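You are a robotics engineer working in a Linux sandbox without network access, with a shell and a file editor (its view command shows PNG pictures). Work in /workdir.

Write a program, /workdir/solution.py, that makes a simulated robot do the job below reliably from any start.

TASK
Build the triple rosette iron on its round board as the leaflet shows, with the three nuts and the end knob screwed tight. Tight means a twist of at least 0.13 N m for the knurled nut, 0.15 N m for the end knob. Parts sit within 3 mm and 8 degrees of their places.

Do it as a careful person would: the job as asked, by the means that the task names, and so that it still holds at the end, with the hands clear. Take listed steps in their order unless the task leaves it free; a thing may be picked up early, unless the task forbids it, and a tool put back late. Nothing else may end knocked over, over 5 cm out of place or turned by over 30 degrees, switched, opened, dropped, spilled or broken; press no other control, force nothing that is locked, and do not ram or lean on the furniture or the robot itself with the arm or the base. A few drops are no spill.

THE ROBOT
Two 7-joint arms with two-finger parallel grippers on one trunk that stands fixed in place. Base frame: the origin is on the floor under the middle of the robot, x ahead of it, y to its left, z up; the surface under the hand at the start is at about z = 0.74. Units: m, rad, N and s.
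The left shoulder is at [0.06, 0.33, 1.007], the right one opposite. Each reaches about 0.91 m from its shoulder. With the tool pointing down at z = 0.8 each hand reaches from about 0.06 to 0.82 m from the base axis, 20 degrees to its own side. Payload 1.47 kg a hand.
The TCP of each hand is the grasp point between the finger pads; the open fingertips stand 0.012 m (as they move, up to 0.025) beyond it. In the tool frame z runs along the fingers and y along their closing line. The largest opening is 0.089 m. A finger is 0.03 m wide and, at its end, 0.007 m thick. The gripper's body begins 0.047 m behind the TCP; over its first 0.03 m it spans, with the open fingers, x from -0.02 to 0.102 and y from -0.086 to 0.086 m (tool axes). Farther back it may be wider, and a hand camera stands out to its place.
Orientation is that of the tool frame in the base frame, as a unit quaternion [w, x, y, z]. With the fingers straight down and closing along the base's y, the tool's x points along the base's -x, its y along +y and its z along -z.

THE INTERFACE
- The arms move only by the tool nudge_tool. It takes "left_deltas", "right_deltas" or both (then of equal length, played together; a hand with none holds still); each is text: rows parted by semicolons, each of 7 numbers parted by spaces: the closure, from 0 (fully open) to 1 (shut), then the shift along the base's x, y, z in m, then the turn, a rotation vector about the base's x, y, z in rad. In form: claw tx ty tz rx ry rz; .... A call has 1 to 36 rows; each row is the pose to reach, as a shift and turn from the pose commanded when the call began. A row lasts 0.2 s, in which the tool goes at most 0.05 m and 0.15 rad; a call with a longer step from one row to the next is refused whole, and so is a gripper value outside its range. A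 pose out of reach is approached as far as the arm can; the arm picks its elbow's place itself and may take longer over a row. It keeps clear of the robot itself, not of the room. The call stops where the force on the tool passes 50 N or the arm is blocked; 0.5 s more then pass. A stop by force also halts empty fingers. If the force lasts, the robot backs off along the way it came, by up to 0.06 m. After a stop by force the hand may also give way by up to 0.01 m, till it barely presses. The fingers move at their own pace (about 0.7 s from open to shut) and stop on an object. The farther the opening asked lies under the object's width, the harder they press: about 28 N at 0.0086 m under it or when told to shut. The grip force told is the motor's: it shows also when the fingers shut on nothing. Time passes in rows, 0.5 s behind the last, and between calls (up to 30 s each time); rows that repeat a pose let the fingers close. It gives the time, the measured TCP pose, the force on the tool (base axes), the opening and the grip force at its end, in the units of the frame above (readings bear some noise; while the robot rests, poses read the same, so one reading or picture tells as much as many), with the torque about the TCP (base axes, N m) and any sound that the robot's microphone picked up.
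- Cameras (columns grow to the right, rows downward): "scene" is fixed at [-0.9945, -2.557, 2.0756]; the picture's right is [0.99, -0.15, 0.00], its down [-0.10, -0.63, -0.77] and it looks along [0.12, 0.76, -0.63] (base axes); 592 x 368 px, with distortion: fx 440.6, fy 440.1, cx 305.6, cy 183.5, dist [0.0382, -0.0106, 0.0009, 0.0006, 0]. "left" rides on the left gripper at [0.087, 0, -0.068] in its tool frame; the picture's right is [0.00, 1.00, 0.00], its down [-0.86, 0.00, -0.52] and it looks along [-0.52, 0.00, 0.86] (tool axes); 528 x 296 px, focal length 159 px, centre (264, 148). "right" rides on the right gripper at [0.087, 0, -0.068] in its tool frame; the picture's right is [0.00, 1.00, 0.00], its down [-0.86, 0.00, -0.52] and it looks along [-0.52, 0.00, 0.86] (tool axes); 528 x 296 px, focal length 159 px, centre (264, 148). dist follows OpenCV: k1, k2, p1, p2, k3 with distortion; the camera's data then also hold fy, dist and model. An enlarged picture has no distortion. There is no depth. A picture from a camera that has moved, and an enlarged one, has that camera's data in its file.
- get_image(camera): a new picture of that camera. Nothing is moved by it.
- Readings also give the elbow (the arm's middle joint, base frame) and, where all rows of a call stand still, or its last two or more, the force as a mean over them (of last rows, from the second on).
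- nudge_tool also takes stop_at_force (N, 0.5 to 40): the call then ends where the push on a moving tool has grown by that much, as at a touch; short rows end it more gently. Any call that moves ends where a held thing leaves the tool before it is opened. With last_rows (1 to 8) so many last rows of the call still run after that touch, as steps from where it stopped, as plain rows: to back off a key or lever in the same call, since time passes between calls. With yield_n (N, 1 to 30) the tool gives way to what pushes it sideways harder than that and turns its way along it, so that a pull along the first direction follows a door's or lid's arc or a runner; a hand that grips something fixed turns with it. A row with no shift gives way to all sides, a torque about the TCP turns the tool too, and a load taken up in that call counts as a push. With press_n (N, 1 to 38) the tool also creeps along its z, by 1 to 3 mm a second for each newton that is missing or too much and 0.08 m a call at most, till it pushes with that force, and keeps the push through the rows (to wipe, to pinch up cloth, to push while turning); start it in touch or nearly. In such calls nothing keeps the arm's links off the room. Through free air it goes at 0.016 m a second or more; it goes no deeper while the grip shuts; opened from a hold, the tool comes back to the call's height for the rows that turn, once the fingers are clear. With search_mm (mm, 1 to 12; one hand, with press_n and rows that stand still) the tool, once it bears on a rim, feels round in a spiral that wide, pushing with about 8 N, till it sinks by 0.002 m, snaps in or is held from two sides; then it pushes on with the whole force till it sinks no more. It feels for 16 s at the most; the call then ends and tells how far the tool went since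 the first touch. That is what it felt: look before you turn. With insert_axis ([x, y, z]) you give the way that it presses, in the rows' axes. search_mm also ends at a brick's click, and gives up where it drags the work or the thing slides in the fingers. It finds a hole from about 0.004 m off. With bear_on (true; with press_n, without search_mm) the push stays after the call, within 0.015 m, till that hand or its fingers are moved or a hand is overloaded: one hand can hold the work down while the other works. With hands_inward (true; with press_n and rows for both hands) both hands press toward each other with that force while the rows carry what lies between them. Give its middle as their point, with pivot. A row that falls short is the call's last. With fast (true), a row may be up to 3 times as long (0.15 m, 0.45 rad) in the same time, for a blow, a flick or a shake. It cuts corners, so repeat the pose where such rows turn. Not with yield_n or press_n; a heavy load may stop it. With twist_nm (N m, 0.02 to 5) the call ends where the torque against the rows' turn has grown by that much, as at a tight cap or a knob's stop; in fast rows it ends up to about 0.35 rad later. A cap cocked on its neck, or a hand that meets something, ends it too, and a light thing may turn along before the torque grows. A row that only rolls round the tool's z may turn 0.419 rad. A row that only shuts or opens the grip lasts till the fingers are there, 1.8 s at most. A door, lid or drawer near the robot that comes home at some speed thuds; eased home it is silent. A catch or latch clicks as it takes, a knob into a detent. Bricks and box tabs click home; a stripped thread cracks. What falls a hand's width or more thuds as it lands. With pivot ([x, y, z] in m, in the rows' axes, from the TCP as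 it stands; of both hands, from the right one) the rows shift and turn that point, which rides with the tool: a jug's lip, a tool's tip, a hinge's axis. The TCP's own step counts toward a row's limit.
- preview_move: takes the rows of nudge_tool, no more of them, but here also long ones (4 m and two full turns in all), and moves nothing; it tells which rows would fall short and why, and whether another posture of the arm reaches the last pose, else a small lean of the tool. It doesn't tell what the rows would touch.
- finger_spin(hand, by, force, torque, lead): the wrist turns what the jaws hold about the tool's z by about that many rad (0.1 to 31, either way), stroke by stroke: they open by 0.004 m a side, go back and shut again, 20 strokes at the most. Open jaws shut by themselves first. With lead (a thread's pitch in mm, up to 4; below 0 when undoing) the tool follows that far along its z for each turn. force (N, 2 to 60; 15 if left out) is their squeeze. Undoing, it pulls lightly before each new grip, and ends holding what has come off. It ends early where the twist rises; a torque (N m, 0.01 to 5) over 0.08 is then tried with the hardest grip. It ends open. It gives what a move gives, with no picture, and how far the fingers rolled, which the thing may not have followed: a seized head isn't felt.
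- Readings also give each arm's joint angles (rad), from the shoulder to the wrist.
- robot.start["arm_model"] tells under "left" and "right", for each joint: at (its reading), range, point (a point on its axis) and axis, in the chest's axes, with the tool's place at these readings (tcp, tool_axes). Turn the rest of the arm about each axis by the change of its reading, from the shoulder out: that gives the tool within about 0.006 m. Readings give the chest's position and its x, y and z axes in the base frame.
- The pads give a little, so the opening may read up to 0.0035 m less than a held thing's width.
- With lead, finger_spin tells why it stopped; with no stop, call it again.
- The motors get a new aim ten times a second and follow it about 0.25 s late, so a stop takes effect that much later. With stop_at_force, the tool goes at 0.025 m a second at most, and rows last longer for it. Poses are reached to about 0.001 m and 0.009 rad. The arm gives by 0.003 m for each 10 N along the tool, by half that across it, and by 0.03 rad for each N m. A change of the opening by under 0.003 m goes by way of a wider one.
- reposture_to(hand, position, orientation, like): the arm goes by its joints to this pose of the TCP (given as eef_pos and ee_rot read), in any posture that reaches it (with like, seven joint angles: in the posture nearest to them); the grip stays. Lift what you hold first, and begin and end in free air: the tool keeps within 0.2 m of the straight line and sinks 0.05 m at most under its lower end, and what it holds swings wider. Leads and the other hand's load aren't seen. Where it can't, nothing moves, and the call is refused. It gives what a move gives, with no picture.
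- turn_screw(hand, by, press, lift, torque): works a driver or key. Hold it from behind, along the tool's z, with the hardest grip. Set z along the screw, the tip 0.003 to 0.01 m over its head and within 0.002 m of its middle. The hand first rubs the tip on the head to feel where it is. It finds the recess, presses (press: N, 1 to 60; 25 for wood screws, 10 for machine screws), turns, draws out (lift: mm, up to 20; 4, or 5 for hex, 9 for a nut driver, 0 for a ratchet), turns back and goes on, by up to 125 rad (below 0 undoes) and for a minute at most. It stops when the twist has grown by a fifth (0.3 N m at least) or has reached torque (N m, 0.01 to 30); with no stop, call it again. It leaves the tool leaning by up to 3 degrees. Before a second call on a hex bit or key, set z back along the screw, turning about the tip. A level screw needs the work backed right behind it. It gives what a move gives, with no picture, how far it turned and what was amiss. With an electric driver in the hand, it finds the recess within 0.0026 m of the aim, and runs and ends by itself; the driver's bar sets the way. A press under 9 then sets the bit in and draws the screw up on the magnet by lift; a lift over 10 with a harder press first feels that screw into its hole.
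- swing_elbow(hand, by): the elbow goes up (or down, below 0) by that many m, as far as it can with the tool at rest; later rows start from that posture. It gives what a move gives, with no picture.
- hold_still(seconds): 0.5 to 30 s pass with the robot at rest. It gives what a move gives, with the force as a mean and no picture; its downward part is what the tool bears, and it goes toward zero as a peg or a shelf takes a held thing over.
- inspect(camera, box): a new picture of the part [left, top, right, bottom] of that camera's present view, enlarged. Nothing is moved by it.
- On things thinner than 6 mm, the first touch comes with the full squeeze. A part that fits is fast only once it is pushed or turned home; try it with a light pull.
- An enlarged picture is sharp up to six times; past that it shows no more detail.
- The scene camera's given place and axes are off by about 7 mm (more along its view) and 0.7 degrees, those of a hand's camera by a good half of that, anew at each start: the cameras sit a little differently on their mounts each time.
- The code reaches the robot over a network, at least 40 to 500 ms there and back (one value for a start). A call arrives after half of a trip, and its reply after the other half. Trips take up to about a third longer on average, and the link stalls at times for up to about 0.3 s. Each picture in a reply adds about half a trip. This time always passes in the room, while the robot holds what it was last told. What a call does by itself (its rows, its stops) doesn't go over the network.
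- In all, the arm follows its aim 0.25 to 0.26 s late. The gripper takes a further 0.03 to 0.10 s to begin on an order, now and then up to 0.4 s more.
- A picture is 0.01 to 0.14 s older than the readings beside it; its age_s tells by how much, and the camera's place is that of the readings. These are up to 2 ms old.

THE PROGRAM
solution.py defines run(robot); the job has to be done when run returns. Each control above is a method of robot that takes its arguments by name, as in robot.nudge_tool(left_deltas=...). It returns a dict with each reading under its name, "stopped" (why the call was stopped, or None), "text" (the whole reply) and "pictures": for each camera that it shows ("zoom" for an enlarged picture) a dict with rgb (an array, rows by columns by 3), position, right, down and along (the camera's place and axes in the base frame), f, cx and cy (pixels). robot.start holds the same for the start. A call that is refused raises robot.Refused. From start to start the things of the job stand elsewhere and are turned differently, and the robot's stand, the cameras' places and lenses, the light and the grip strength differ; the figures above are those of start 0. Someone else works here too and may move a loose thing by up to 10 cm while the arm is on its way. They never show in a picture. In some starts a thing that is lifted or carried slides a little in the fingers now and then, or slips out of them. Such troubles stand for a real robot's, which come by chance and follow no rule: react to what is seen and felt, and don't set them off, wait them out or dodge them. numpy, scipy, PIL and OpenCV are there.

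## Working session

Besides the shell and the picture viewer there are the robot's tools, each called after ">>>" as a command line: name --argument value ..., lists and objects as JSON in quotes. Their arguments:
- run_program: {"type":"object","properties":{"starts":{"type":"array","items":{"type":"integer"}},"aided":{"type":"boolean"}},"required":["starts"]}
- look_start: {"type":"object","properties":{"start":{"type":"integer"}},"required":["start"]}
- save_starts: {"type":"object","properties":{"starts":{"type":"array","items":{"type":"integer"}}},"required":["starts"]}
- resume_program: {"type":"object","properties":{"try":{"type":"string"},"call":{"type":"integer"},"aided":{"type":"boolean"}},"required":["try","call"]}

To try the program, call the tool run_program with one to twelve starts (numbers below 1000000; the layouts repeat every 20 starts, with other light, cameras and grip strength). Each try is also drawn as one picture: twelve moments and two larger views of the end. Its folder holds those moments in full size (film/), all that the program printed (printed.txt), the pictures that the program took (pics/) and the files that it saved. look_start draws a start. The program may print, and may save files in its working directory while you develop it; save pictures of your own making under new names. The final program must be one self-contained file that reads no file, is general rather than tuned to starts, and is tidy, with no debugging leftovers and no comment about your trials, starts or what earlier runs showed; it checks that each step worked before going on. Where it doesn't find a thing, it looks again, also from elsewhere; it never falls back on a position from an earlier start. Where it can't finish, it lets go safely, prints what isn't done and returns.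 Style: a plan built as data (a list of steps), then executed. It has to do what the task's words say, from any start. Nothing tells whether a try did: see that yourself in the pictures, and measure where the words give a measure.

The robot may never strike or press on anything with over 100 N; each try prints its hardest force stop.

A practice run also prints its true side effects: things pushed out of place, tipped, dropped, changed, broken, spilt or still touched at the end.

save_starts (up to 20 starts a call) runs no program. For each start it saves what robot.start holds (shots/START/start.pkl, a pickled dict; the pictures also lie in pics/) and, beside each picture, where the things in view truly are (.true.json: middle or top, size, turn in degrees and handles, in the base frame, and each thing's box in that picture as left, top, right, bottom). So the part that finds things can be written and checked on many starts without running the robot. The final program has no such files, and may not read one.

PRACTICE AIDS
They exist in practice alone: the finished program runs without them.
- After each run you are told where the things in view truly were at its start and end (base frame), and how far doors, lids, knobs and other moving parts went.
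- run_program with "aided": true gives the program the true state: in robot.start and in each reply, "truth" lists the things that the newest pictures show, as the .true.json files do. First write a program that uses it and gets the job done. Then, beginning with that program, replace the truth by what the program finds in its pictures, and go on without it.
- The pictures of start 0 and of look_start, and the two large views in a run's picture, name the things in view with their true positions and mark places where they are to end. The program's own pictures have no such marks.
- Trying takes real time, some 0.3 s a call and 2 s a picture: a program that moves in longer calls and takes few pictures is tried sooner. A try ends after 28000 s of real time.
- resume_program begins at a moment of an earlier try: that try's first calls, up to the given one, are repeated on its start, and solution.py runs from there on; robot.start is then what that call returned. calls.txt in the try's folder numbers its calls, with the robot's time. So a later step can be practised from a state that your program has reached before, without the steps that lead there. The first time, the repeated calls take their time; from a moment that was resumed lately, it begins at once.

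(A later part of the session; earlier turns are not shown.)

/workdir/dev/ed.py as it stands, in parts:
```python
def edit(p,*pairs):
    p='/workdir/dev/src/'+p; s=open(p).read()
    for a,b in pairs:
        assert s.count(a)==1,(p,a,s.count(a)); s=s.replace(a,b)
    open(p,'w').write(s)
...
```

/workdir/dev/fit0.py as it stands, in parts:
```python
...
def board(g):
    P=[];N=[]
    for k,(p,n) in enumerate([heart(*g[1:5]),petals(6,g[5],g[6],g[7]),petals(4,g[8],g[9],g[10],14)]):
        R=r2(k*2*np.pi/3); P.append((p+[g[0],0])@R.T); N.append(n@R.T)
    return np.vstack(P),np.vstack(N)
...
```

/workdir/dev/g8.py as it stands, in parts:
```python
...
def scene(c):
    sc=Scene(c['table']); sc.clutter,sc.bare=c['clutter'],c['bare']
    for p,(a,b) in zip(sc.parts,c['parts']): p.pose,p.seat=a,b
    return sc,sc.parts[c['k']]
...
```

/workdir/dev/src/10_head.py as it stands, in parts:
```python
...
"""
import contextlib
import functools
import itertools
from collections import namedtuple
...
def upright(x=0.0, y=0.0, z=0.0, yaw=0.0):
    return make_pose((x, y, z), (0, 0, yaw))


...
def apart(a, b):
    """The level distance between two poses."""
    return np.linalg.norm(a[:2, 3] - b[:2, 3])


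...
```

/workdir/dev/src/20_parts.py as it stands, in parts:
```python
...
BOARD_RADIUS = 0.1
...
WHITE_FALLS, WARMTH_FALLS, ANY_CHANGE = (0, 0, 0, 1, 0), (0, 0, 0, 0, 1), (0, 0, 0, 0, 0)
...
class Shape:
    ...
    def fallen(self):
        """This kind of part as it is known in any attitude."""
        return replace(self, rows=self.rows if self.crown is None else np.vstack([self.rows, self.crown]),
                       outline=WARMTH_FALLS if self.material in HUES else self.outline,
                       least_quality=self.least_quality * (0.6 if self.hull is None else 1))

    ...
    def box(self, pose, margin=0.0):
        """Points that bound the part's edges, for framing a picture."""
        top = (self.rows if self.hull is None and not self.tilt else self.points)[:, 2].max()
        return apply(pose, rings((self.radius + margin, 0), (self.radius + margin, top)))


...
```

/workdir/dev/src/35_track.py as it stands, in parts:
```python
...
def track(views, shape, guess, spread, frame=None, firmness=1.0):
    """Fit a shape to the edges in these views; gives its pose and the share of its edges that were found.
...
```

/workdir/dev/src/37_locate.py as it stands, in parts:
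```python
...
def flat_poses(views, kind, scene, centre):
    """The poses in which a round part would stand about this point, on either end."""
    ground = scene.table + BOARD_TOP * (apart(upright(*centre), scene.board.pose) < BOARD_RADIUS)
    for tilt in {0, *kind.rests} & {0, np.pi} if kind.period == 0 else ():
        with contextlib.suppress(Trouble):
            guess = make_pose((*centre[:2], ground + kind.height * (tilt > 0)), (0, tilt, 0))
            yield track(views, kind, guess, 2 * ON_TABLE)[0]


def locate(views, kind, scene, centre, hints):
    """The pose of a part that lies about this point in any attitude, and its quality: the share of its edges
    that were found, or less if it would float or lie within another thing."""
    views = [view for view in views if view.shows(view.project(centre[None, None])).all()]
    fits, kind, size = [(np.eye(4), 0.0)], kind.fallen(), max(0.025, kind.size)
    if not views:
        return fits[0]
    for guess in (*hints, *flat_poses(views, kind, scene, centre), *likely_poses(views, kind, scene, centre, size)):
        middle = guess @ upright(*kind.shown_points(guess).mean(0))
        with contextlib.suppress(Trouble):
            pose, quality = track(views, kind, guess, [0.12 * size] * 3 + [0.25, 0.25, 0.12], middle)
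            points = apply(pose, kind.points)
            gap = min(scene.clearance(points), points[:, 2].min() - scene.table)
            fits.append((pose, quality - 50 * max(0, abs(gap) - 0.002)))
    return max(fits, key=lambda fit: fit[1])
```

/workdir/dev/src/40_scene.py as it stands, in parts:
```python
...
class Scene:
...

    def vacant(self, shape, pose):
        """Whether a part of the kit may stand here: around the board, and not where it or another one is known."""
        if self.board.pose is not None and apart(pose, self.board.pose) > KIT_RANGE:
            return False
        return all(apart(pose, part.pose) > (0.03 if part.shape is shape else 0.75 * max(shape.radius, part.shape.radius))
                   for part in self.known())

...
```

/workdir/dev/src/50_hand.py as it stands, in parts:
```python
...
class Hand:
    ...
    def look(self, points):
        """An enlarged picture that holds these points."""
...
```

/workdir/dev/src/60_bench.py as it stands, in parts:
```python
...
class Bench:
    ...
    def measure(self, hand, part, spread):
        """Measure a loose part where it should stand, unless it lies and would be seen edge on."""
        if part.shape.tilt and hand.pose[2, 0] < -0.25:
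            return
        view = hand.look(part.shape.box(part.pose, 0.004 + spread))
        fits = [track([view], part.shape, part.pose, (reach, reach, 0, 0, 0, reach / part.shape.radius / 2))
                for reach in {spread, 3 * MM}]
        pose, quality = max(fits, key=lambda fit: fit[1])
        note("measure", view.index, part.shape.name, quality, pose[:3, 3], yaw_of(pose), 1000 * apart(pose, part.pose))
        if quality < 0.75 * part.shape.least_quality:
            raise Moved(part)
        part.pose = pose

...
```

```bash
cd /workdir/dev; cat src/70_job.py
```

```text
# ------------------------------------------------------------------ the job

# `seat` is a part's pose on the board, `entry` the height at which it meets the pegs, studs or rod.
Place = namedtuple("Place", "shape seat entry")
# `pose` is the tool's in the part's frame, `sweep` the poses through which it tips the part from there,
# `play` how much wider than the part the fingers come, and `room` the clearance that the hand must keep.
Grip = namedtuple("Grip", "cost width pose sweep play room", defaults=[(), 0.02, 0.003])
Way = namedtuple("Way", "cost hand grip")
YAWS = np.arange(24) * TURN / 24
LEANS = (0.0, 0.3, 0.55, -0.3, -0.5, 0.85)
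LEAN_RANGE = (-0.8, 1.3)
CROSSING = 0.85  # how far an arm turns toward the other side to set a part down
HOVER = 0.04
PAD = 0.015  # half a finger's width
AIMS = [(0, 0), *1.2 * MM * direction(np.radians([0, 120, 240, 180, 60, 300]))]  # tried in turn until a part goes on
ATTEMPTS = 12


def standing_grip(shape, yaw, lean):
    """The grip of a part from above; leaning, the fingertips take a low one near their lower corner."""
    aside = 0.01 * lean * (shape.hold < 0.01)
    height = max(shape.hold + 0.006 * abs(np.tan(lean)), 0.0025 + (PAD + 0.002 - abs(aside)) * abs(np.sin(lean)))
    return tool_pose((0, 0, height), yaw, lean) @ upright(aside, 0, -fingertip(shape.width))


def sides_of(shape, cramped):
    """The directions from which the fingers can close on a part, as (cost, width, frame)."""
    for yaw in YAWS:
        skew = np.arcsin(abs(np.sin(yaw) * np.sin(shape.tilt)))
        if not (shape.tilt and shape.period) or abs(np.sin(yaw)) < 0.01:
            yield 0, shape.width, upright(yaw=yaw)
        elif shape.kind.height < 0.03 and (cramped or skew > 1.5):
            across = shape.hull[:, :2] @ direction(yaw + np.pi / 2)
            yield 20 * np.sin(2 * skew), np.ptp(across), upright(yaw=yaw) @ upright(y=(across.min() + across.max()) / 2)


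def carrying_grips(shape, cramped):
    """Grips that keep a part as it stands or lies; in a cramped place also narrow, oblique and off-centre ones."""
    for cost, width, side in sides_of(shape, cramped):
        grips = [Grip(cost + 6 * abs(lean) + 3 * (not 0 <= lean < 0.6), width, side @ standing_grip(shape, 0, lean))
                 for lean in LEANS]
        grips += [Grip(cost + 4, width, grips[0].pose @ upright(aside)) for aside in (-0.009, 0.009) * cramped]
        yield from grips
        for extra, room in ((2, 0.003), (20, 0), (40, -0.004)) * cramped:
            yield from [grip._replace(cost=grip.cost + extra, play=0.009, room=room) for grip in grips]


def tipping_grips(shape, tilt):
    """Grips from which the hand's lean tips a fallen part to that tilt."""
    stages = [shape.tilted(stage, shape.spin) for stage in np.linspace(shape.tilt, tilt, 5)]
    before, after = stages[0].waist, stages[-1].waist
    aside = np.linspace(-0.008, 0.008, 17)
    for yaw, change in ((0, tilt - shape.tilt), (np.pi, shape.tilt - tilt)):
        for lean in np.linspace(LEAN_RANGE[0] - min(change, 0), LEAN_RANGE[1] - max(change, 0), 9):
            depths = [(height - PAD * abs(np.sin(angle)) + aside * np.sin(angle)) / np.cos(angle)
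                      for height, angle in ((before - 0.002, lean), (after + 0.002, lean + change))]
            depth = np.minimum(*depths).clip(max=0.01) - 0.01 * np.abs(aside)
            grip = tool_pose((0, 0, before), yaw, lean) @ upright(aside[depth.argmax()], 0, depth.max() - fingertip(shape.width))
            bite = depth.max() + np.ptp(shape.barrel) / 2 * abs(grip[:3, 2] @ shape.rest[:3, 2])
            for turn in ([0] if shape.period else YAWS) if bite > 0.003 else []:
                poses = [upright(yaw=turn) @ stage.rest @ inverse(shape.rest) @ grip for stage in stages]
                yield Grip(500 * max(0, 0.006 - bite) + 2 * abs(lean) + 4 * tilt, shape.width, poses[0], poses[1:])


def over(part, grip, gap):
    """The tool's pose over a grip, with the fingertips that far above the part."""
    tips = apply(grip.pose, (0, 0, fingertip(grip.width)))[2]
    return part.pose @ shifted(grip.pose, z=part.shape.height - tips + gap)


class Job(Bench):
    """Carries out the steps, and tries again after a mishap."""

    def __init__(self, robot):
        super().__init__(robot)
        self.mishaps = []

    # -- choosing how to take and to place a part

    def room(self, hand, pose, opening, without):
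        points = hand.points(pose, opening)
        return self.scene.clearance(points, without) if points[:, 2].min() > self.scene.table - 0.003 else -np.inf

    def strain(self, hand, pose):
        """How awkward a pose is: a turned or straight wrist, a stretched arm, or an attitude that has led to a mishap."""
        repeats = sum(other is hand and angle_between(old, pose) < 0.4 for other, old in self.mishaps)
        posture = hand.posture(pose)
        return abs(hand.roll_at(pose)) + 20 * max(0, 0.05 - posture.spare) + 4 * max(0, 0.5 - posture.bend) + 3 * repeats

    def placing(self, hand, part, inside, place):
        """The best way for a hand to put a part, held like this, in its place: (cost, seat), or None."""
        shape, board = part.shape, self.board.pose
        if shape.thread and tilt_of(inside) > 0.25:
            return None
        turns = np.arange(0, TURN - 0.01, shape.period) if shape.period else YAWS
        passed, span, spare_roll = [part, self.board], shape.stroke, 0.6
        if shape is NUT:
            toward_rod = yaw_of(place.seat) - yaw_of(place.seat @ inverse(inside))
            turns = toward_rod + np.array([NUT_WINDOW[1], -NUT_WINDOW[0]])
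            passed, spare_roll = passed + self.scene.fitted(), 0.04
        best = None
        for turn in turns:
            seat = turned(place.seat, turn)
            tool = board @ seat @ inverse(inside)
            poses = [turned(tool, -angle) for angle in np.unique(np.linspace(0, span, 4))]
            above = shifted(tool, z=place.entry - seat[2, 3] + 0.025)
            if all(hand.reaches(pose, spare_roll) for pose in poses + [above]):
                cost = self.strain(hand, turned(above, -span / 2))
                if best is None or cost < best[0]:
                    room = min(self.room(hand, pose, shape.width + 0.012, passed) for pose in poses)
                    cost += 150 * max(0, 0.02 - room)
                    if room > 0.001 and (best is None or cost < best[0]):
                        best = cost, seat
        return best

    def best_way(self, part, grips, place=None):
        """The best hand and grip, if a place is given one that serves to put the part there; None if there is none."""
        options = []
        for hand, grip in itertools.product(self.hands, grips):
            poses = [part.pose @ pose for pose in (grip.pose, *grip.sweep)]
            if all(hand.reaches(pose) for pose in poses + [over(part, grip, HOVER)]):
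                crossing = max(0, -hand.outward * part.pose[1, 3])
                options.append((grip.cost + max(self.strain(hand, pose) for pose in poses) + 3 * crossing, hand, grip, poses))
        best = Way(np.inf, None, None)
        for cost, hand, grip, poses in sorted(options, key=lambda option: option[0]):
            if cost >= best.cost:
                break
            room = min(self.room(hand, pose, grip.width + grip.play, [part])
                       for pose in poses[::2] + [over(part, grip, 0.012)])
            cost += 200 * max(0, 0.02 - room)
            if room > grip.room and cost < best.cost:
                placing = self.placing(hand, part, inverse(grip.pose), place) if place else (0, None)
                if placing and cost + placing[0] < best.cost:
                    best = Way(cost + placing[0], hand, grip)
        return best if best.hand else None

    def taking(self, part, place=None):
        """The best way to take a part and carry it."""
        return self.best_way(part, carrying_grips(part.shape, cramped=not place), place)

    def tipping(self, part):
        """The best way to tip a fallen part toward upright where it lies, if that is on the open table."""
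        shape = part.shape
        footprint = apply(upright(*part.pose[:2, 3], self.scene.table), rings((shape.radius, 0)))
        if self.scene.clearance(footprint, [part]) < 0.003:
            return None
        tilts = [tilt for tilt in shape.releases if 0.1 < shape.tilt - tilt < 1.9]
        return self.best_way(part, [grip for tilt in tilts for grip in tipping_grips(shape, tilt)])

    def spots_for(self, hand, way_on):
        """Free poses on the table for the held part, from which `way_on(part)` finds a way: (cost, pose)."""
        part = hand.held
        spots = [upright(*spot, self.scene.table) for spot in self.scene.free_spots(part)]
        spots = [spot for spot in spots if hand.outward * hand.azimuth(spot) > -CROSSING]
        for spot in spots[2 * len(self.mishaps):][:100]:
            for turn in (2.3, 3.9, 1.6, 4.7, np.pi):
                part.pose = turned(spot, hand.azimuth(spot) + turn - yaw_of(inverse(hand.inside)))
                tool = part.pose @ inverse(hand.inside)
                if (all(hand.reaches(shifted(tool, z=z)) for z in (0, 0.06))
                        and self.room(hand, tool, hand.width + 0.012, [part]) > MARGIN):
                    if way := way_on(part):
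                        yield way.cost + self.strain(hand, tool), part.pose
                    if not part.shape.tilt:
                        break

    # -- handling

    def pick(self, part, hand, grip):
        note("grasp", part.shape.name, hand.side, yaw_of(part.pose @ grip.pose), round(np.arcsin(grip.pose[2, 0]), 2), grip.width)
        self.travel(hand, over(part, grip, HOVER))
        if hand.wound_up():
            self.travel(hand, over(part, grip, HOVER))
        hand.set_opening(grip.width + grip.play)
        self.measure(hand, part, 0.012)
        hand.go(hand.line(hand.pose, over(part, grip, 0.012), step=0.01), stop_at_force=8)
        self.measure(hand, part, 0.003)
        hand.settle(over(part, grip, 0.012))
        goal = part.pose @ grip.pose
        if hand.feel(goal, 5):
            raise Trouble(f"the fingers met something beside the {part.shape.name}")
        hand.set_opening(max(0, grip.width - 0.009), rest=4)
        note("grip", hand.opening, hand.reply[hand.side + "_grip_force"], 1000 * (hand.pose - goal)[:3, 3])
        hand.width = grip.width
        try:
            if not hand.grips():
                raise Moved(part)
            self.measure(hand, part, 0.003)
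        except (Moved, Trouble):
            hand.set_opening(grip.width + grip.play)
            raise
        hand.held, hand.inside = part, inverse(hand.pose) @ part.pose

    def set_aside(self, hand, way_on):
        """Put the held part down on a free spot of the table, from which there is a way on."""
        part, spots = hand.held, list(itertools.islice(self.spots_for(hand, way_on), 5))
        if not spots:
            raise Trouble(f"there is no free spot for the {part.shape.name}")
        part.pose = pose = min(spots, key=lambda spot: spot[0])[1]
        note("set aside", part.shape.name, pose[:3, 3])
        self.travel(hand, shifted(pose @ inverse(hand.inside), z=0.025))
        hand.lower(0.05, 4)
        if (hand.pose @ hand.inside - pose)[2, 3] > 0.009:
            hand.inside = inverse(hand.pose) @ pose
            raise Trouble(f"the {part.shape.name} has slid in the fingers, or its spot is not free")
        hand.release()

    def tip_up(self, part):
        """Tip a fallen part toward upright; where there is no room for that, first move it to where there is."""
        if not any(hand.held for hand in self.hands):
            way = self.tipping(part) or self.taking(part)
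            if not way:
                raise Trouble(f"no hand can take the fallen {part.shape.name}")
            _, hand, grip = way
            self.pick(part, hand, grip)
            if grip.sweep:
                note("tip", round(np.arcsin(grip.sweep[-1][2, 0]), 2))
                lifted = shifted(hand.pose @ inverse(grip.pose), z=0.008)
                corners = [hand.pose] + [lifted @ pose for pose in (grip.pose, *grip.sweep)]
                with contextlib.suppress(Trouble):
                    hand.go([pose for start, end in zip(corners, corners[1:]) for pose in hand.line(start, end)])
                hand.lower(0.012, 4)
                hand.release()
        for hand in self.hands:
            if hand.held:
                self.set_aside(hand, self.tipping)
        part.lose()

    def restore(self):
        """Find what has moved, and stand up what has fallen over."""
        if self.board.lost:
            self.survey()
        for part in self.scene.parts[1:]:
            for _ in range(6):
                if part.lost:
                    self.find_again(part)
                if not part.shape.tilt:
                    break
                self.tip_up(part)
            else:
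                raise GaveUp(f"the {part.shape.name} does not stay upright")

    def loose(self, shape):
        return [part for part in self.scene.parts if part.shape is shape and part.seat is None]

    def fell_into(self, place):
        """Whether a part that slipped from the fingers was found in its place; it counts as fitted then."""
        shape = place.shape
        for part in self.loose(shape):
            offset = inverse(self.board.pose @ place.seat) @ part.pose
            skew = wrap(yaw_of(offset), shape.period) if shape.period else 0
            if (not any(hand.held for hand in self.hands) and tilt_of(offset) < 0.1 and abs(skew) < 0.08
                    and np.hypot(*offset[:2, 3]) < 0.002 and offset[2, 3] < shape.thread + 0.002):
                part.seat = turned(place.seat, yaw_of(offset) - skew)
                part.pose = self.board.pose @ part.seat
                return True
        return False

    def fetch(self, place):
        """Get the part for a place into a hand that can put it there, if need be by way of the table."""
        for _ in range(3):
            if not any(hand.held for hand in self.hands):
                for aim in (place, None):
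                    ways = [(*way, part) for part in self.loose(place.shape) if (way := self.taking(part, aim))]
                    if ways:
                        break
                else:
                    raise Trouble(f"no hand can take the {place.shape.name}")
                _, hand, grip, part = min(ways, key=lambda way: way[0])
                self.pick(part, hand, grip)
            hand = next(hand for hand in self.hands if hand.held)
            if self.placing(hand, hand.held, hand.inside, place):
                return hand
            self.set_aside(hand, lambda part: self.taking(part, place))
        raise Trouble(f"no hand can put the {place.shape.name} in its place")

    def come_over(self, hand, part, inside, place):
        """Bring the hand over a place, and choose the part's seat there, where the wrist's true roll is known."""
        for there in (False, True):
            placing = self.placing(hand, part, inside, place)
            if not placing:
                raise Trouble(f"the {hand.side} hand cannot work at the {part.shape.name}'s place")
            if there:
                return placing[1]
            tool = shifted(self.board.pose @ placing[1] @ inverse(inside), z=place.entry - place.seat[2, 3] + 0.024)
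            self.travel(hand, self.cleared(hand, hand.eased(turned(tool, -part.shape.stroke / 2))))

    def confirm(self, hand, part):
        """Look at a part that was let go, if need be from other sides, and make sure that it sits on its seat."""
        for turn in (None, 3.1, 2.1, 4.1):
            if turn is None:
                hand.move(shifted(hand.pose, z=0.02))
            else:
                side = seen_from(part.pose[:3, 3], hand.azimuth(part.pose) + turn, 0.3, 0.2)
                self.travel(hand, self.cleared(hand, side))
                self.measure_board(hand)
            offset = self.measure_fitted(hand, part)
            if offset is not None and np.abs(offset[:3, 3]).max() < 0.0035 and abs(yaw_of(offset)) < 0.135:
                return True
        return False

    # -- the steps

    def fit(self, place):
        """Bring a part over its place and lower it until it rests; a threaded part stays in the fingers."""
        if self.fell_into(place):
            return
        hand = self.fetch(place)
        part, depth = hand.held, place.entry - place.seat[2, 3]
        seat = self.come_over(hand, part, hand.inside, place)

        def tool_at(gap):
            return shifted(self.board.pose @ seat @ inverse(hand.inside), z=depth + gap)

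        def shortfall():
            return (hand.pose @ hand.inside - self.board.pose @ seat)[2, 3] - part.shape.thread

        self.travel(hand, turned(tool_at(0.024), -part.shape.stroke / 2))
        self.measure_board(hand)
        self.measure_held(hand)
        for aside in AIMS:
            hand.settle(shifted(tool_at(0.003), *aside))
            hand.lower(depth + 0.008, 6)
            note("insert", 1000 * (hand.pose @ hand.inside - self.board.pose @ seat)[:3, 3], hand.reply.get(hand.side + "_ft_force"))
            if shortfall() > 0.0015:
                self.measure_held(hand)
            if (short := shortfall()) < 0.0028:
                break
            hand.move(shifted(hand.pose, z=(tool_at(0.006) - hand.pose)[2, 3]))
        else:
            raise Trouble(f"the {part.shape.name} stops {short / MM:.0f} mm too high")
        part.seat, part.pose = seat, self.board.pose @ seat
        if not part.shape.thread:
            hand.release()
            if not self.confirm(hand, part):
                part.seat = None
                raise Moved(part)

    def strokes_for(self, part, place):
        """The strokes that turn a part on its thread; a hand that is not there yet is brought there."""
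        shape = part.shape

        def home(seat, inside):
            grip = standing_grip(shape, yaw_of(inverse(inside)), 0)
            return shifted(self.board.pose @ seat @ grip, z=shape.turning_hold - shape.hold)

        for hand in self.hands:
            if hand.held:
                return Strokes(hand, home(part.seat, hand.inside), shape)
        inside = inverse(standing_grip(shape, 0, 0))
        ways = [(*way, hand) for hand in self.hands if (way := self.placing(hand, part, inside, place))]
        if not ways:
            raise Trouble(f"no hand can turn the {shape.name}")
        hand = min(ways, key=lambda way: way[0])[2]
        seat = self.come_over(hand, part, inside, place)
        self.travel(hand, shifted(turned(home(seat, inside), -shape.stroke / 2), z=0.04))
        hand.set_opening(shape.width + 0.009)
        self.measure_board(hand)
        hand.settle(shifted(home(seat, inside), z=0.025))
        if hand.lower(0.025, 6):
            raise Trouble(f"the fingers met something beside the {shape.name}")
        return Strokes(hand, home(seat, inside), shape)

    def skew(self, hand, mould):
        """How far a mould is turned from its outline."""
        offset = self.measure_fitted(hand, mould) if mould else None
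        return 0.0 if offset is None else yaw_of(offset) - 0.02

    def screw(self, place):
        """Run a nut or the knob down and tighten it. A nut drags its mould round, so that is set straight first."""
        shape, fitted = place.shape, self.scene.fitted()
        there = [part for part in fitted if apart(part.seat, place.seat) < MM]
        if not any(part.shape is shape for part in there):
            self.fit(place)
            return self.screw(place)
        part = next(part for part in there if part.shape is shape)
        mould = next((part for part in there if part.shape in MOULDS), None)
        strokes = self.strokes_for(part, place)
        hand, snug = strokes.hand, False
        if hand.held:
            strokes.catch_thread()
            if self.measure_fitted(hand, part, shape.thread) is None:
                part.seat = None
                raise Moved(part)
            strokes.run_down(TURN * (shape.thread / PITCH - 1.2) - strokes.span)
        for _ in range(90):
            skew = self.skew(hand, mould)
            if snug and abs(skew) < 0.08:
                break
            if snug:
                strokes.turn_lightly(-strokes.span)
                snug = False
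            elif abs(skew) > 0.05:
                strokes.turn_lightly(skew - 0.02)
            else:
                snug = strokes.turn_bearing(0.11, 0.007, 0.11)
        else:
            raise Trouble(f"the {shape.name}'s thread does not come to an end")
        if not any(strokes.turn_bearing(shape.torque + extra, 0.004, strokes.span / 16)
                   for extra in (0.08, 0.08, 0.06, 0.045, 0.03)):
            raise Trouble(f"the {shape.name} does not get tight")
        hand.move(turned(strokes.home, -strokes.span / 2))
        if not (self.confirm(hand, part) and (not mould or self.confirm(hand, mould))):
            raise Trouble(f"the {shape.name} does not sit as it should")

    def carry_out(self, step):
        """Do a step. After a mishap, look for what has moved and go about it in another way."""
        self.mishaps = []
        for _ in range(ATTEMPTS):
            try:
                self.restore()
                return step.action(self, *step.arguments)
            except (Moved, Trouble) as mishap:
                print(f"{step.name}: {mishap}")
                self.mishaps += [(hand, hand.pose) for hand in self.hands]
                if isinstance(mishap, Moved):
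                    mishap.part.lose()
        raise GaveUp("it went wrong too often")

    def leave(self):
        """Stand down what is still held, and take both hands clear of the work."""
        for hand in self.hands:
            with contextlib.suppress(Moved, Trouble):
                if hand.held and hand.held.seat is None:
                    self.set_aside(hand, self.taking)
            with contextlib.suppress(Moved, Trouble):
                if hand.held:
                    hand.lower(hand.pose[2, 3] - self.scene.table, 4)
                    hand.release()
                self.park(hand)


# ------------------------------------------------------------------ the plan

Step = namedtuple("Step", "name action arguments", defaults=[()])
STUD_TOP = BOARD_TOP + STUD_HEIGHT
STEM_BASE = BOARD_TOP + HUB_HEIGHT
ROD_TOP = STEM_BASE + STEM_HEIGHT
GUARD_BASE = STEM_BASE + COLLAR_HEIGHT
GRIP_BASE = GUARD_BASE + GUARD.height


def make_plan():
    """The leaflet's steps, in its order."""
    plan = [Step("find the parts", Job.survey), Step("calibrate the hand cameras on the board", Job.calibrate)]
    for shape, seat in zip(MOULDS, SEATS):
        plan.append(Step(f"set the {shape.name} in its outline", Job.fit, [Place(shape, seat, PEG_TOP)]))
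    plan.append(Step("set the stem over the three studs", Job.fit, [Place(STEM, upright(z=STEM_BASE), STUD_TOP)]))
    for shape, seat in zip(MOULDS, SEATS):
        place = Place(NUT, shifted(seat, z=HUB_HEIGHT + ARM_THICKNESS), STUD_TOP)
        plan.append(Step(f"screw a nut tight on the {shape.name}'s stud", Job.screw, [place]))
    return plan + [
        Step("slide the heat guard down the rod", Job.fit, [Place(GUARD, upright(z=GUARD_BASE), ROD_TOP)]),
        Step("slide the wooden grip down the rod", Job.fit, [Place(GRIP, upright(z=GRIP_BASE), ROD_TOP)]),
        Step("screw the end knob tight on the rod", Job.screw, [Place(KNOB, upright(z=GRIP_BASE + GRIP.height), ROD_TOP)]),
    ]


def run(robot):
    job, plan = Job(robot), make_plan()
    try:
        while plan:
            job.carry_out(plan[0])
            print("done:", plan.pop(0).name)
    except GaveUp as reason:
        print(f"stopping, as {reason}; not done: " + "; ".join(step.name for step in plan))
    finally:
        job.leave()
```

```bash
cd /workdir/dev; cat g8.py; cat ed.py; cat mock.py; cat final.py
```

```text
"""replay wide + close search on a set made by mkset.py: g8.py set.pkl [ids/names]; env P=0/1"""
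from util import *
import time,inspect
LOG=[]; S.note=lambda *a: LOG.append(a); View.index=0
def scene(c):
    sc=Scene(c['table']); sc.clutter,sc.bare=c['clutter'],c['bare']
    for p,(a,b) in zip(sc.parts,c['parts']): p.pose,p.seat=a,b
    return sc,sc.parts[c['k']]
if __name__=='__main__':
  for k,c in enumerate(pickle.load(open(sys.argv[1],'rb'))):
    if 'P' in os.environ and k%2!=int(os.environ['P']): continue
    if sys.argv[2:] and c['id'] not in sys.argv[2:] and c['name'][:3] not in sys.argv[2:]: continue
    sc,part=scene(c); kind=part.shape; V=[mkview(r) for r in c['wide']]; last=c['last'][:2]; tc=np.array(c['truth']['centre']); t0=time.time(); s='no trace'; good=False
    def err(): return np.linalg.norm(apply(part.pose@part.shape.rest,(0,0,kind.height/2))-tc)*1000
    def terr():
        d=np.degrees(LOG[-1][4]); return min(abs(d-c['truth']['tilt']),abs(180-d-c['truth']['tilt']) if kind is GRIP else 999)
    for n,centre in enumerate(sc.traces(V,kind,(*last-0.2,sc.table),(*last+0.2,sc.table+0.2))):
        if np.linalg.norm((centre-tc)[:2])>0.025: continue
        share=sc.identify(part,V,centre,0.7); s=f'#{n} wide q{LOG[-1][3]:.2f} t{np.degrees(LOG[-1][4]):.0f}'
        if share:
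            s+=f' e{err():.1f}'; good=terr()<15 and err()<4
            if c['close']:
                cen=apply(part.pose,part.shape.points.mean(0)); hint=[part.pose@part.shape.rest]; part.pose=None
                ok=sc.identify(part,[mkview(r) for r in c['close']],cen,max(0.6,1.55-share),*[hint][:len(inspect.signature(sc.identify).parameters)-4])
                s+=f' close q{LOG[-1][3]:.2f} t{np.degrees(LOG[-1][4]):.0f}'+(f' e{err():.1f}' if ok else ' rejected'); good=bool(ok) and terr()<10 and err()<3
        break
    print('ok ' if good else 'BAD',c['id'],c['name'],c['truth']['tilt'],f"z{1000*(tc[2]-sc.table):.0f}",s,f'{time.time()-t0:.0f}s',flush=True)
def edit(p,*pairs):
    p='/workdir/dev/src/'+p; s=open(p).read()
    for a,b in pairs:
        assert s.count(a)==1,(p,a,s.count(a)); s=s.replace(a,b)
    open(p,'w').write(s)
def between(p,a,b,new):
    p='/workdir/dev/src/'+p; s=open(p).read(); assert s.count(a)==1,(a,s.count(a)); i=s.index(a); j=s.index(b,i+1) if b else len(s)
    open(p,'w').write(s[:i]+new+s[j:])
"""kinematic dry run of the planner on saved surveys"""
from util import *
import pickle,sys,time,types
LOG=[]
S.note=lambda *a: LOG.append(a); S._truth_of=lambda h:''; S.print=lambda *a: LOG.append(('PRINT',)+a)
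class MHand(Hand):
    def __init__(s,robot,side): super().__init__(robot,side); s.joints=list(s.joints); s.t=0
    def send(s,rows,**o):
        base=s.pose.copy(); prev=base
        assert 0<len(rows)<=36
        for r in rows:
            p=make_pose(rotvec=r[1])@base; p[:3,3]=base[:3,3]+r[0]
            d=np.linalg.norm(p[:3,3]-prev[:3,3]); a=np.linalg.norm(rotvec_between(prev,p))
            assert d<=0.048 and (a<=0.1499 or (d<1e-6 and a<0.419)),(d,a)
            s.joints[6]+=s.roll_sign*(wrap(yaw_of(p)-yaw_of(prev))-wrap(s.azimuth(p)-s.azimuth(prev)))
            s.job.stat['roll']=max(s.job.stat['roll'],abs(s.joints[6])); s.job.stat['reach']=min(s.job.stat['reach'],s.posture(p).spare); s.job.stat['bend']=min(s.job.stat['bend'],s.posture(p).bend)
            if s.job.travelling and (d>1e-5 or a>1e-5):
                for m in (prev*.5+p*.5,p):
                    c=s.job.scene.clearance(s.points(m,s.opening),[s.held])
                    if c<min(s.job.allow-0.001,0.012) and c<s.job.stat['clear'][0]: s.job.stat['clear']=(round(c,4),round(s.job.allow,4),s.job.stepname[:30],m[:3,3].round(3))
            prev=p; s.t+=0.2
        s.pose=p; s.t+=0.7
        c=rows[-1][2] if len(rows[-1])>2 else s.closure
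        s.opening=(1-c)*FULL_OPENING
        for part in s.job.scene.known():
            if part is s.held or part is s.job.target: s.opening=max(s.opening,s.job.w)
        s.reply={'stopped':'twist' if o.get('twist_nm',0.13)!=0.13 else None,'text':'',s.side+'_torque':[0,0,0],s.side+'_grip_force':0}
        return s.reply
    def wound_up(s): return False
    def raise_elbow(s): pass
    def lower(s,depth,force):
        if s.held: depth-=0.005+(s.held.shape.thread if force==6 else 0)
        return super().lower(depth,force)
S.Hand=MHand
class MJob(Job):
    travelling=False; target=None
    def route(s,hand,goal):
        s.allow=min(s.scene.clearance(hand.points(p,hand.opening),[hand.held]) for p in (hand.pose,goal)); s.travelling=True
        return super().route(hand,goal)
    def travel(s,hand,goal): super().travel(hand,goal); s.travelling=False
    def pick(s,part,hand,grip): s.target=part; s.w=grip.width; super().pick(part,hand,grip); s.target=None
    def measure(s,*a): pass
    def measure_board(s,*a): pass
    def measure_held(s,*a): pass
    def measure_fitted(s,*a): return np.eye(4)
def load(run):
    d=pickle.load(open(sorted(glob.glob(run+'/state_*_cal.pkl'))[0],'rb'))
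    job=MJob(types.SimpleNamespace(start=pickle.load(open(run+'/start_small.pkl','rb'))))
    sc=job.scene; sc.table, sc.clutter, sc.bare = d['table'], d['clutter'], d['bare']
    for part,(n,p,f) in zip(sc.parts,d['parts']): part.pose=p
    for h,(m,c,k,ins,pose,op,j) in zip(job.hands,d['hands']): h.pose,h.opening,h.joints,h.job=pose,op,list(j),job
    job.stat=dict(roll=0,reach=1,bend=9,clear=(1,)); return job
def perturb(job,rng,k):
    sc=job.scene
    for part in rng.choice(sc.parts[1:],k,replace=False):
        for _ in range(200):
            p=turned(shifted(part.pose,*rng.uniform(0.03,0.1)*direction(rng.uniform(0,7))),rng.uniform(-3,3))
            room=sc.columns(p[None,:3,3],[part])[0].min(initial=1)-part.shape.radius
            if room>0.015 and cdist(p[None,:2,3],sc.bare).min()<0.02: part.pose=p; break
if __name__=='__main__':
    k=int(sys.argv[1]); seed=int(sys.argv[2]); runs=sorted(glob.glob('../runs/02[23]_*'))
    for i in map(int,sys.argv[3:]):
        job=load(runs[i]); LOG.clear(); t=time.time(); perturb(job,np.random.default_rng(seed*100+i),k); res='ok'
        try:
            for step in make_plan()[2:]: job.stepname=step.name; job.carry_out(step)
            job.leave()
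        except GaveUp as e: res='FAIL '+step.name+' '+str([l[1] for l in LOG if l[0]=='PRINT'][-1:])
        g=' '.join((l[1][:3]+l[2][0]+('' if not l[4] else str(l[4])[1:])) if l[0]=='grasp' else '>' for l in LOG if l[0] in('grasp','set aside'))
        print(i,res,g,'| roll %.2f reach %.3f bend %.2f'%(job.stat['roll'],job.stat['reach'],job.stat['bend']),job.stat['clear'] if job.stat['clear'][0]<1 else '','cpu %.0f'%(time.time()-t),sum(l[0]=='PRINT' for l in LOG) or '',flush=True)
"""src without the dev notes -> solution.py"""
import glob,re
src=''.join(open(f).read() for f in sorted(glob.glob('/workdir/dev/src/*.py')))
src=''.join(l for l in src.splitlines(True) if not re.match(r'\s*note\(',l))
assert 'note(' not in src and '_truth' not in src and '.index' not in src
src=re.sub(r'\n+(# -{20,})',r'\n\n\n\1',src)
open('/workdir/solution.py','w').write(src); compile(src,'s','exec')
print(len(src.splitlines()),'lines; longest',max(map(len,src.splitlines())))
```

```bash
cd /workdir/dev; cp -r src src_bak10; python - <<'E'
from ed import *
edit('37_locate.py',
('''    fits, kind, size = [(np.eye(4), 0.0)], kind.fallen(), max(0.025, kind.size)
''','''    fits, size = [(np.eye(4), 0.0)], max(0.025, kind.size)
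    on_board = apart(upright(*centre), scene.board.pose) < BOARD_RADIUS
    kind = replace(kind.fallen(), outline=kind.outline) if on_board and not globals().get("OLD") else kind.fallen()
'''))
E
cat util.py | head -30
IDS="335@390 334@562 328@449 336@456 330@409 337@189 330@362 328@339 330@191 334@164 331@429 333@259 328@502"
(P=0 python g8.py set035.pkl $IDS > a0.txt 2>&1 &  P=1 python g8.py set035.pkl $IDS > a1.txt 2>&1; wait); cat a0.txt a1.txt | sort -k2
sed -i 's/^LOG=\[\]; S.note/S.OLD=os.environ.get("OLD")\nLOG=[]; S.note/' g8.py
(OLD=1 P=0 python g8.py set035.pkl $IDS > b0.txt 2>&1 & OLD=1 P=1 python g8.py set035.pkl $IDS > b1.txt 2>&1; wait); echo; cat b0.txt b1.txt | sort -k2
```

```text
import sys,pickle,types,json,glob,os
sys.path.insert(0,'/workdir/dev')
import numpy as np
np.set_printoptions(suppress=True,linewidth=170,precision=3)
S=types.ModuleType('S'); sys.modules['S']=S; exec(compile(''.join(open(f).read() for f in sorted(glob.glob('/workdir/dev/%s/*.py'%os.environ.get('SRC','src')))),'src','exec'),S.__dict__)
globals().update({k:v for k,v in S.__dict__.items() if not k.startswith('__')})
def mkview(d,mount=None):
    h=types.SimpleNamespace(pose=d['pose'],opening=d['opening'],mount=d['mount'] if mount is None else mount,side=d['side']); v=View(d['picture'],h); v.t=d.get('t'); return v
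def records(run):
    out=[]
    for name in sorted(glob.glob(f'{run}/views*.pkl')):
        with open(name,'rb') as f:
            while True:
                try: out.append(pickle.load(f))
                except EOFError: break
    return out
def views(run): return [mkview(d) for d in records(run)]
def truth(start):
    T={}
    for c in('scene','right','left'):
        for t in json.load(open(f'/workdir/shots/{start%20}/pics/000_{c}.true.json'))['things']: T[(t['name'],tuple(t['centre']))]=t
    return list(T.values())
NAMES={'rosette board':BOARD,'heart batter mould':HEART,'flower batter mould':FLOWER,'clover batter mould':CLOVER,'three-armed stem':STEM,'knurled nut':NUT,'heat guard':GUARD,'wooden grip':GRIP,'end knob':KNOB}
def draw(v,items,text='',k=1):
    im=cv2.resize(v.rgb[...,::-1],None,fx=k,fy=k,interpolation=cv2.INTER_CUBIC).copy()
    for shape,pose in items:
        px=v.project(apply(pose,shape.edges(v,pose)[:,:3])); ok=v.shows(px[None])[0]
        for p,o in zip(px,ok): cv2.circle(im,(int(p[0]*k*16-8),int(p[1]*k*16-8)),14,(0,0,255) if o else (255,0,0),-1,cv2.LINE_AA,4)
    cv2.putText(im,text,(3,14),0,.45,(0,255,255),1); return im
def tile(ims,cols=3,out='/workdir/dev/t.png',k=1):
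ok  328@339 nut 1 z45 #0 wide q0.88 t10 e2.3 close q0.93 t2 e0.6 39s
ok  328@449 heat guard 8 z28 #0 wide q0.93 t9 e1.0 close q0.83 t7 e0.9 54s
ok  328@502 wooden grip 88 z34 #0 wide q0.97 t91 e2.2 close q0.92 t88 e0.6 26s
ok  330@191 nut 180 z28 #0 wide q0.81 t21 e2.7 close q0.93 t180 e0.5 31s
ok  330@362 nut 0 z45 #0 wide q0.85 t11 e0.9 close q0.94 t1 e0.6 35s
ok  330@409 nut 180 z28 #1 wide q0.72 t20 e2.7 close q0.73 t178 e1.2 37s
ok  331@429 nut 180 z28 #0 wide q0.83 t22 e2.5 close q0.95 t178 e0.9 29s
ok  333@259 nut 180 z29 #0 wide q0.86 t16 e2.0 close q0.91 t179 e0.8 19s
ok  334@164 nut 49 z31 #0 wide q0.86 t46 e0.6 7s
ok  334@562 heat guard 0 z28 #0 wide q0.81 t1 e1.9 21s
ok  335@390 heat guard 180 z28 #0 wide q0.90 t176 e0.5 18s
ok  336@456 heat guard 24 z37 #0 wide q0.91 t25 e1.4 close q0.82 t24 e0.6 21s
ok  337@189 nut 90 z32 #0 wide q0.72 t117 e3.1 close q0.84 t89 e0.7 32s

ok  328@339 nut 1 z45 #0 wide q0.80 t2 e2.4 close q0.89 t3 e0.6 36s
ok  328@449 heat guard 8 z28 #0 wide q0.91 t5 e3.1 close q0.76 t6 e0.5 59s
ok  328@502 wooden grip 88 z34 #0 wide q0.85 t91 e0.5 close q0.77 t93 e0.8 28s
ok  330@191 nut 180 z28 #0 wide q0.79 t2 e2.3 close q0.87 t179 e1.0 38s
ok  330@362 nut 0 z45 #0 wide q0.52 t9 e1.9 close q0.80 t3 e0.8 32s
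ok  331@429 nut 180 z28 #0 wide q0.67 t10 e1.9 close q0.95 t179 e1.2 28s
ok  333@259 nut 180 z29 #0 wide q0.75 t162 e4.0 close q0.86 t179 e1.3 25s
ok  334@164 nut 49 z31 #0 wide q0.89 t44 e0.6 5s
ok  334@562 heat guard 0 z28 #0 wide q0.58 t3 e1.8 22s
ok  336@456 heat guard 24 z37 #0 wide q0.67 t25 e1.4 close q0.54 t24 e1.1 23s
BAD 330@409 nut 180 z28 #1 wide q0.50 t22 e2.5 close q0.49 t158 rejected 36s
BAD 335@390 heat guard 180 z28 #0 wide q0.44 t167 19s
BAD 337@189 nut 90 z32 #0 wide q0.72 t119 e3.7 close q0.58 t158 e1.9 34s
```

```bash
cd /workdir/dev; python - <<'E'
from ed import *
edit('37_locate.py',
('''    fits, size = [(np.eye(4), 0.0)], max(0.025, kind.size)
    on_board = apart(upright(*centre), scene.board.pose) < BOARD_RADIUS
    kind = replace(kind.fallen(), outline=kind.outline) if on_board and not globals().get("OLD") else kind.fallen()
''','''    fits, kind, size = [(np.eye(4), 0.0)], scene.as_seen(kind.fallen(), upright(*centre)), max(0.025, kind.size)
'''),
('BOARD_TOP * (apart(upright(*centre), scene.board.pose) < BOARD_RADIUS)','BOARD_TOP * scene.over_board(upright(*centre))'))
edit('40_scene.py',
('''    def vacant(self, shape, pose):''','''    def over_board(self, pose):
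        return apart(pose, self.board.pose) < BOARD_RADIUS

    def as_seen(self, shape, pose):
        """The shape as it shows at that place: warmth tells a part from the table, but not from the board."""
        shape = copy.copy(shape)
        if shape.outline == WARMTH_FALLS and self.over_board(pose):
            shape.outline = ANY_CHANGE
        return shape

    def vacant(self, shape, pose):'''))
edit('10_head.py',('import contextlib\n','import contextlib\nimport copy\n'))
edit('60_bench.py',('''        view = hand.look(part.shape.box(part.pose, 0.004 + spread))
        fits = [track([view], part.shape, part.pose, (reach, reach, 0, 0, 0, reach / part.shape.radius / 2))
''','''        shape = self.scene.as_seen(part.shape, part.pose)
        view = hand.look(shape.box(part.pose, 0.004 + spread))
        fits = [track([view], shape, part.pose, (reach, reach, 0, 0, 0, reach / shape.radius / 2))
'''),('if quality < 0.75 * part.shape.least_quality:','if quality < 0.75 * shape.least_quality:'))
E
sed -i '/^S.OLD/d' g8.py
(python mock.py 0 0 0 1 2 3 4 > a0.txt 2>&1 & python mock.py 2 1 12 13 14 15 16 > a1.txt 2>&1; wait); cat a0.txt a1.txt; cat m1.py rec.py build.py; cat sum6.py; df -h /workdir | tail -1
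```

```text
0 ok heal flol clol ster nutl nutr nutl hear.55 wool endr | roll 2.54 reach 0.028 bend 0.32 (np.float64(0.0115), np.float64(0.022), 'screw a nut tight on the clove', array([ 0.554, -0.031,  0.851])) cpu 17 
1 ok hear.3 flor clol.3 ster.3 nutl nutr nutr hear.55 woor endr | roll 2.57 reach 0.010 bend 0.42 (np.float64(0.0115), np.float64(0.022), 'screw a nut tight on the clove', array([ 0.669, -0.165,  0.851])) cpu 15 
2 ok heal flol clol ster nutr nutl nutr hear.55 woor endr | roll 2.15 reach 0.062 bend 0.31 (np.float64(0.0115), np.float64(0.022), 'screw a nut tight on the clove', array([ 0.518, -0.068,  0.851])) cpu 17 
3 ok heal flol clol.3 ster nutl nutr nutl heal.55 woor endr.3 > endl | roll 2.27 reach 0.018 bend 0.39 (np.float64(0.0115), np.float64(0.022), 'screw a nut tight on the clove', array([0.619, 0.029, 0.851])) cpu 38 
4 ok heal flol clol ster nutr nutl nutr hear.55 wool endr | roll 2.45 reach 0.011 bend 0.31 (np.float64(0.0115), np.float64(0.022), 'screw a nut tight on the clove', array([0.512, 0.061, 0.851])) cpu 9 
12 ok heal flol clol ster nutr nutl nutr hear.55 woor endr | roll 2.09 reach 0.040 bend 0.32 (np.float64(0.0115), np.float64(0.022), 'screw a nut tight on the clove', array([0.484, 0.022, 0.851])) cpu 19 
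13 ok heal flol clol ster nutl nutl nutr hear.55 woor endr | roll 2.14 reach 0.053 bend 0.32 (np.float64(0.0115), np.float64(0.022), 'screw a nut tight on the clove', array([ 0.498, -0.118,  0.851])) cpu 21 
14 ok heal flol clol ster nutl nutl nutr heal.55 woor endl.3 > endl | roll 2.13 reach 0.062 bend 0.33 (np.float64(0.0115), np.float64(0.022), 'screw a nut tight on the clove', array([ 0.51 , -0.078,  0.85 ])) cpu 41 
15 ok heal flol clol ster nutl nutl nutr hear.55 woor endl.3 > endl | roll 2.15 reach 0.038 bend 0.32 (np.float64(0.0115), np.float64(0.022), 'screw a nut tight on the clove', array([ 0.454, -0.14 ,  0.851])) cpu 35 
16 ok heal flol clol ster nutl nutl nutl.3 > nutr heal.55 woor endr | roll 2.13 reach 0.022 bend 0.30 (np.float64(0.0115), np.float64(0.022), 'screw a nut tight on the clove', array([ 0.472, -0.176,  0.85 ])) cpu 13 

def run(robot):
    robot, job = _begin(robot)
    plan = make_plan()[_STATE['next'] if _STATE else 0:]
    try:
        while plan:
            job.carry_out(plan[0])
            note("done:", plan.pop(0).name)
            _dump(job, f'next{12 - len(plan)}', 12 - len(plan))
    except GaveUp as trouble:
        print(f"stopping, as {trouble}; not done: " + "; ".join(step.name for step in plan))
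    finally:
        job.leave()
    if len(job.scene.fitted()) > 3 and job.board.pose is not None:
        hand = min(job.hands, key=lambda h: apart(upright(*h.shoulder), job.board.pose))
        job.travel(hand, job.cleared(hand, seen_from(job.board.pose[:3, 3] + (0, 0, 0.08), hand.azimuth(job.board.pose) + 3.14, 0.3, 0.3)))
        hand.look(BOARD.box(job.board.pose, 0.03))

# ---- dev recorder
import pickle as _pickle, base64 as _b64, time as _time
np.set_printoptions(suppress=True, linewidth=200, precision=4)
_VIEWS = []
_CALLS = [0, 0.0, None]
_LOG = open('log.txt', 'a')
def note(*a):
    print(f'[{_CALLS[0]} {_CALLS[1]:.0f}s]', *(round(float(x), 4) if isinstance(x, (float, np.floating)) else x for x in a), file=_LOG, flush=True)
_view_init = View.__init__
def _recording_init(self, picture, hand):
    _view_init(self, picture, hand)
    self.index = len(_VIEWS)
    _VIEWS.append(0)
    with open(f'views{self.index // 70 or ""}.pkl', 'ab') as f:
        _pickle.dump(dict(picture={k: picture[k] for k in ('rgb', 'f', 'cx', 'cy')}, side=hand.side, pose=hand.pose, opening=hand.opening, mount=hand.mount, t=hand.reply['t'], truth=_CALLS[2], inside=hand.inside, held=hand.held and hand.held.shape.name), f)
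View.__init__ = _recording_init
class _Counting:
    def __init__(self, robot): self._r = robot; self.start = robot.start; self.Refused = robot.Refused
    def __getattr__(self, name):
        def call(**k):
            _CALLS[0] += 1
            r = getattr(self._r, name)(**k)
            _CALLS[1] = r.get('t') or _CALLS[1]; _CALLS[2] = r.get('truth')
            with open('texts.txt', 'a') as f: print(f'#{_CALLS[0]} {name}', {a: (b if len(str(b)) < 90 else '..' + b[-70:]) for a, b in k.items()}, '\n', r['text'], file=f)
            return r
        return call
def _dump(job, tag, nxt=0):
    sc = job.scene
    d = dict(call=_CALLS[0], next=nxt, table=sc.table, clutter=sc.clutter, bare=sc.bare, parts=[(p.shape.name, p.pose, p.seat) for p in sc.parts],
             hands=[(h.mount, h.closure, h.held and sc.parts.index(h.held), h.inside, h.pose, h.opening, h.joints) for h in job.hands])
    _pickle.dump(d, open(f'state_{_CALLS[0]:04d}_{tag}.pkl', 'wb'))
def _load(job, d):
    sc = job.scene; sc.table, sc.clutter, sc.bare = d['table'], d['clutter'], d['bare']
    for part, (n, p, f) in zip(sc.parts, d['parts']): part.pose, part.seat = p, f
    for h, (m, c, k, ins, *_) in zip(job.hands, d['hands']):
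        h.mount, h.closure, h.held, h.inside = m, c, (None if k is None else sc.parts[k]), ins
    _CALLS[0] = d['call']
def _truth_of(hand):
    if 'truth' not in hand.reply: return ''
    return [(t['yaw'], t['centre'][2]) for t in hand.robot.get_image(camera=hand.side)['truth'] if t['name'][:5] in ('knurl', 'end k') and np.hypot(*(t['centre'][:2] - hand.pose[:2, 3])) < 0.01]
_print = print
def print(*a, **k):
    _print(*a, **k)
    if 'file' not in k: note('PRINT', *a)
"""build.py main.py [state.pkl] -> solution.py (dev)"""
import sys,glob,base64,pickle
src=''.join(open(f).read() for f in sorted(glob.glob('/workdir/dev/src/*.py'))).replace('    print("done:", plan','    note("done:", plan').replace('print(f"{step.name}: ','note("TROUBLE", f"{step.name}: ')+open('/workdir/dev/rec.py').read()
if len(sys.argv)>2:
    st=pickle.load(open('/workdir/shots/4/start.pkl','rb'))
    src+='\n_STATE=_pickle.loads(_b64.b64decode(%r))\n'%base64.b64encode(open(sys.argv[2],'rb').read())
    run=sys.argv[2].rsplit('/',1)[0]
    src+='_START=_pickle.loads(_b64.b64decode(%r))\n'%base64.b64encode(open(run+'/start_small.pkl','rb').read())
    print('resume at call',pickle.load(open(sys.argv[2],'rb'))['call'])
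else: src+='\n_STATE=None\n'
src+='''
def _begin(robot):
    robot = _Counting(robot)
    if _STATE:
        robot.start = {**_START, **{k: v for k, v in robot.start.items() if k != 'pictures'}}
    small = {k: v for k, v in robot.start.items() if k not in ('truth',)}
    small['pictures'] = {c: {k: v for k, v in p.items() if k != 'rgb'} for c, p in small['pictures'].items()}
    _pickle.dump(small, open('start_small.pkl', 'wb'))
    job = Job(robot)
    if _STATE:
        _load(job, _STATE)
        for h, d in zip(job.hands, _STATE['hands']): h.pose, h.opening, h.joints = d[4:]
    return robot, job
'''
src+=open(sys.argv[1]).read()
open('/workdir/solution.py','w').write(src); compile(src,'s','exec')
import sys,re,glob
for f in sorted(glob.glob('/workdir/runs/%s*/log.txt'%sys.argv[1])):
    out=[]; last=''
    for l in open(f):
        if l[0]!='[': continue
        n,r=re.match(r'\[(\d+) \d+s\] (.*)',l).groups()
        w=r.split()
        if r.startswith('CASE'): s='\n %s %s:'%(n,r[5:11])
        elif r.startswith('DROP'): s='DROP'
        elif r.startswith('CHECK'): m=re.search(r' (\d+) \[(?:\((\d+))?.* r (\S+) z (\S+)',r); s='@%s/%s(r%.0f z%.0f)'%(*m.groups()[:2],1000*float(m[3]),1000*float(m[4]))
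        elif r.startswith('locate'): m=re.search(r'(\d\.\d+) \S+ \[',r); s='q%.2f'%float(m[1]) if m else 'q?'
        elif r.startswith('grasp'): s='%s%s'%(w[-4][0],w[-2])
        elif r.startswith('tip '): s='T'+w[1]
        elif r.startswith('set aside'): s='M'
        elif r=='SET': s='OK'
        elif re.match('TROUBLE|GAVEUP|UNWIND|ABORT|NOT DR',r): s='{%s %s}'%(n,re.sub(r'TROUBLE .*?: ','',r)[:56]); s='{%s moved}'%n if 'not where' in s else s
        else: continue
        if s!=last: out.append(s)
        last=s
    print('==',f.split('/')[-2],' '.join(out))
/dev/vda        252G  5.1G   77G   7% /
```

```bash
cd /workdir/dev; python build.py m1.py
```

```text
(no output)
```

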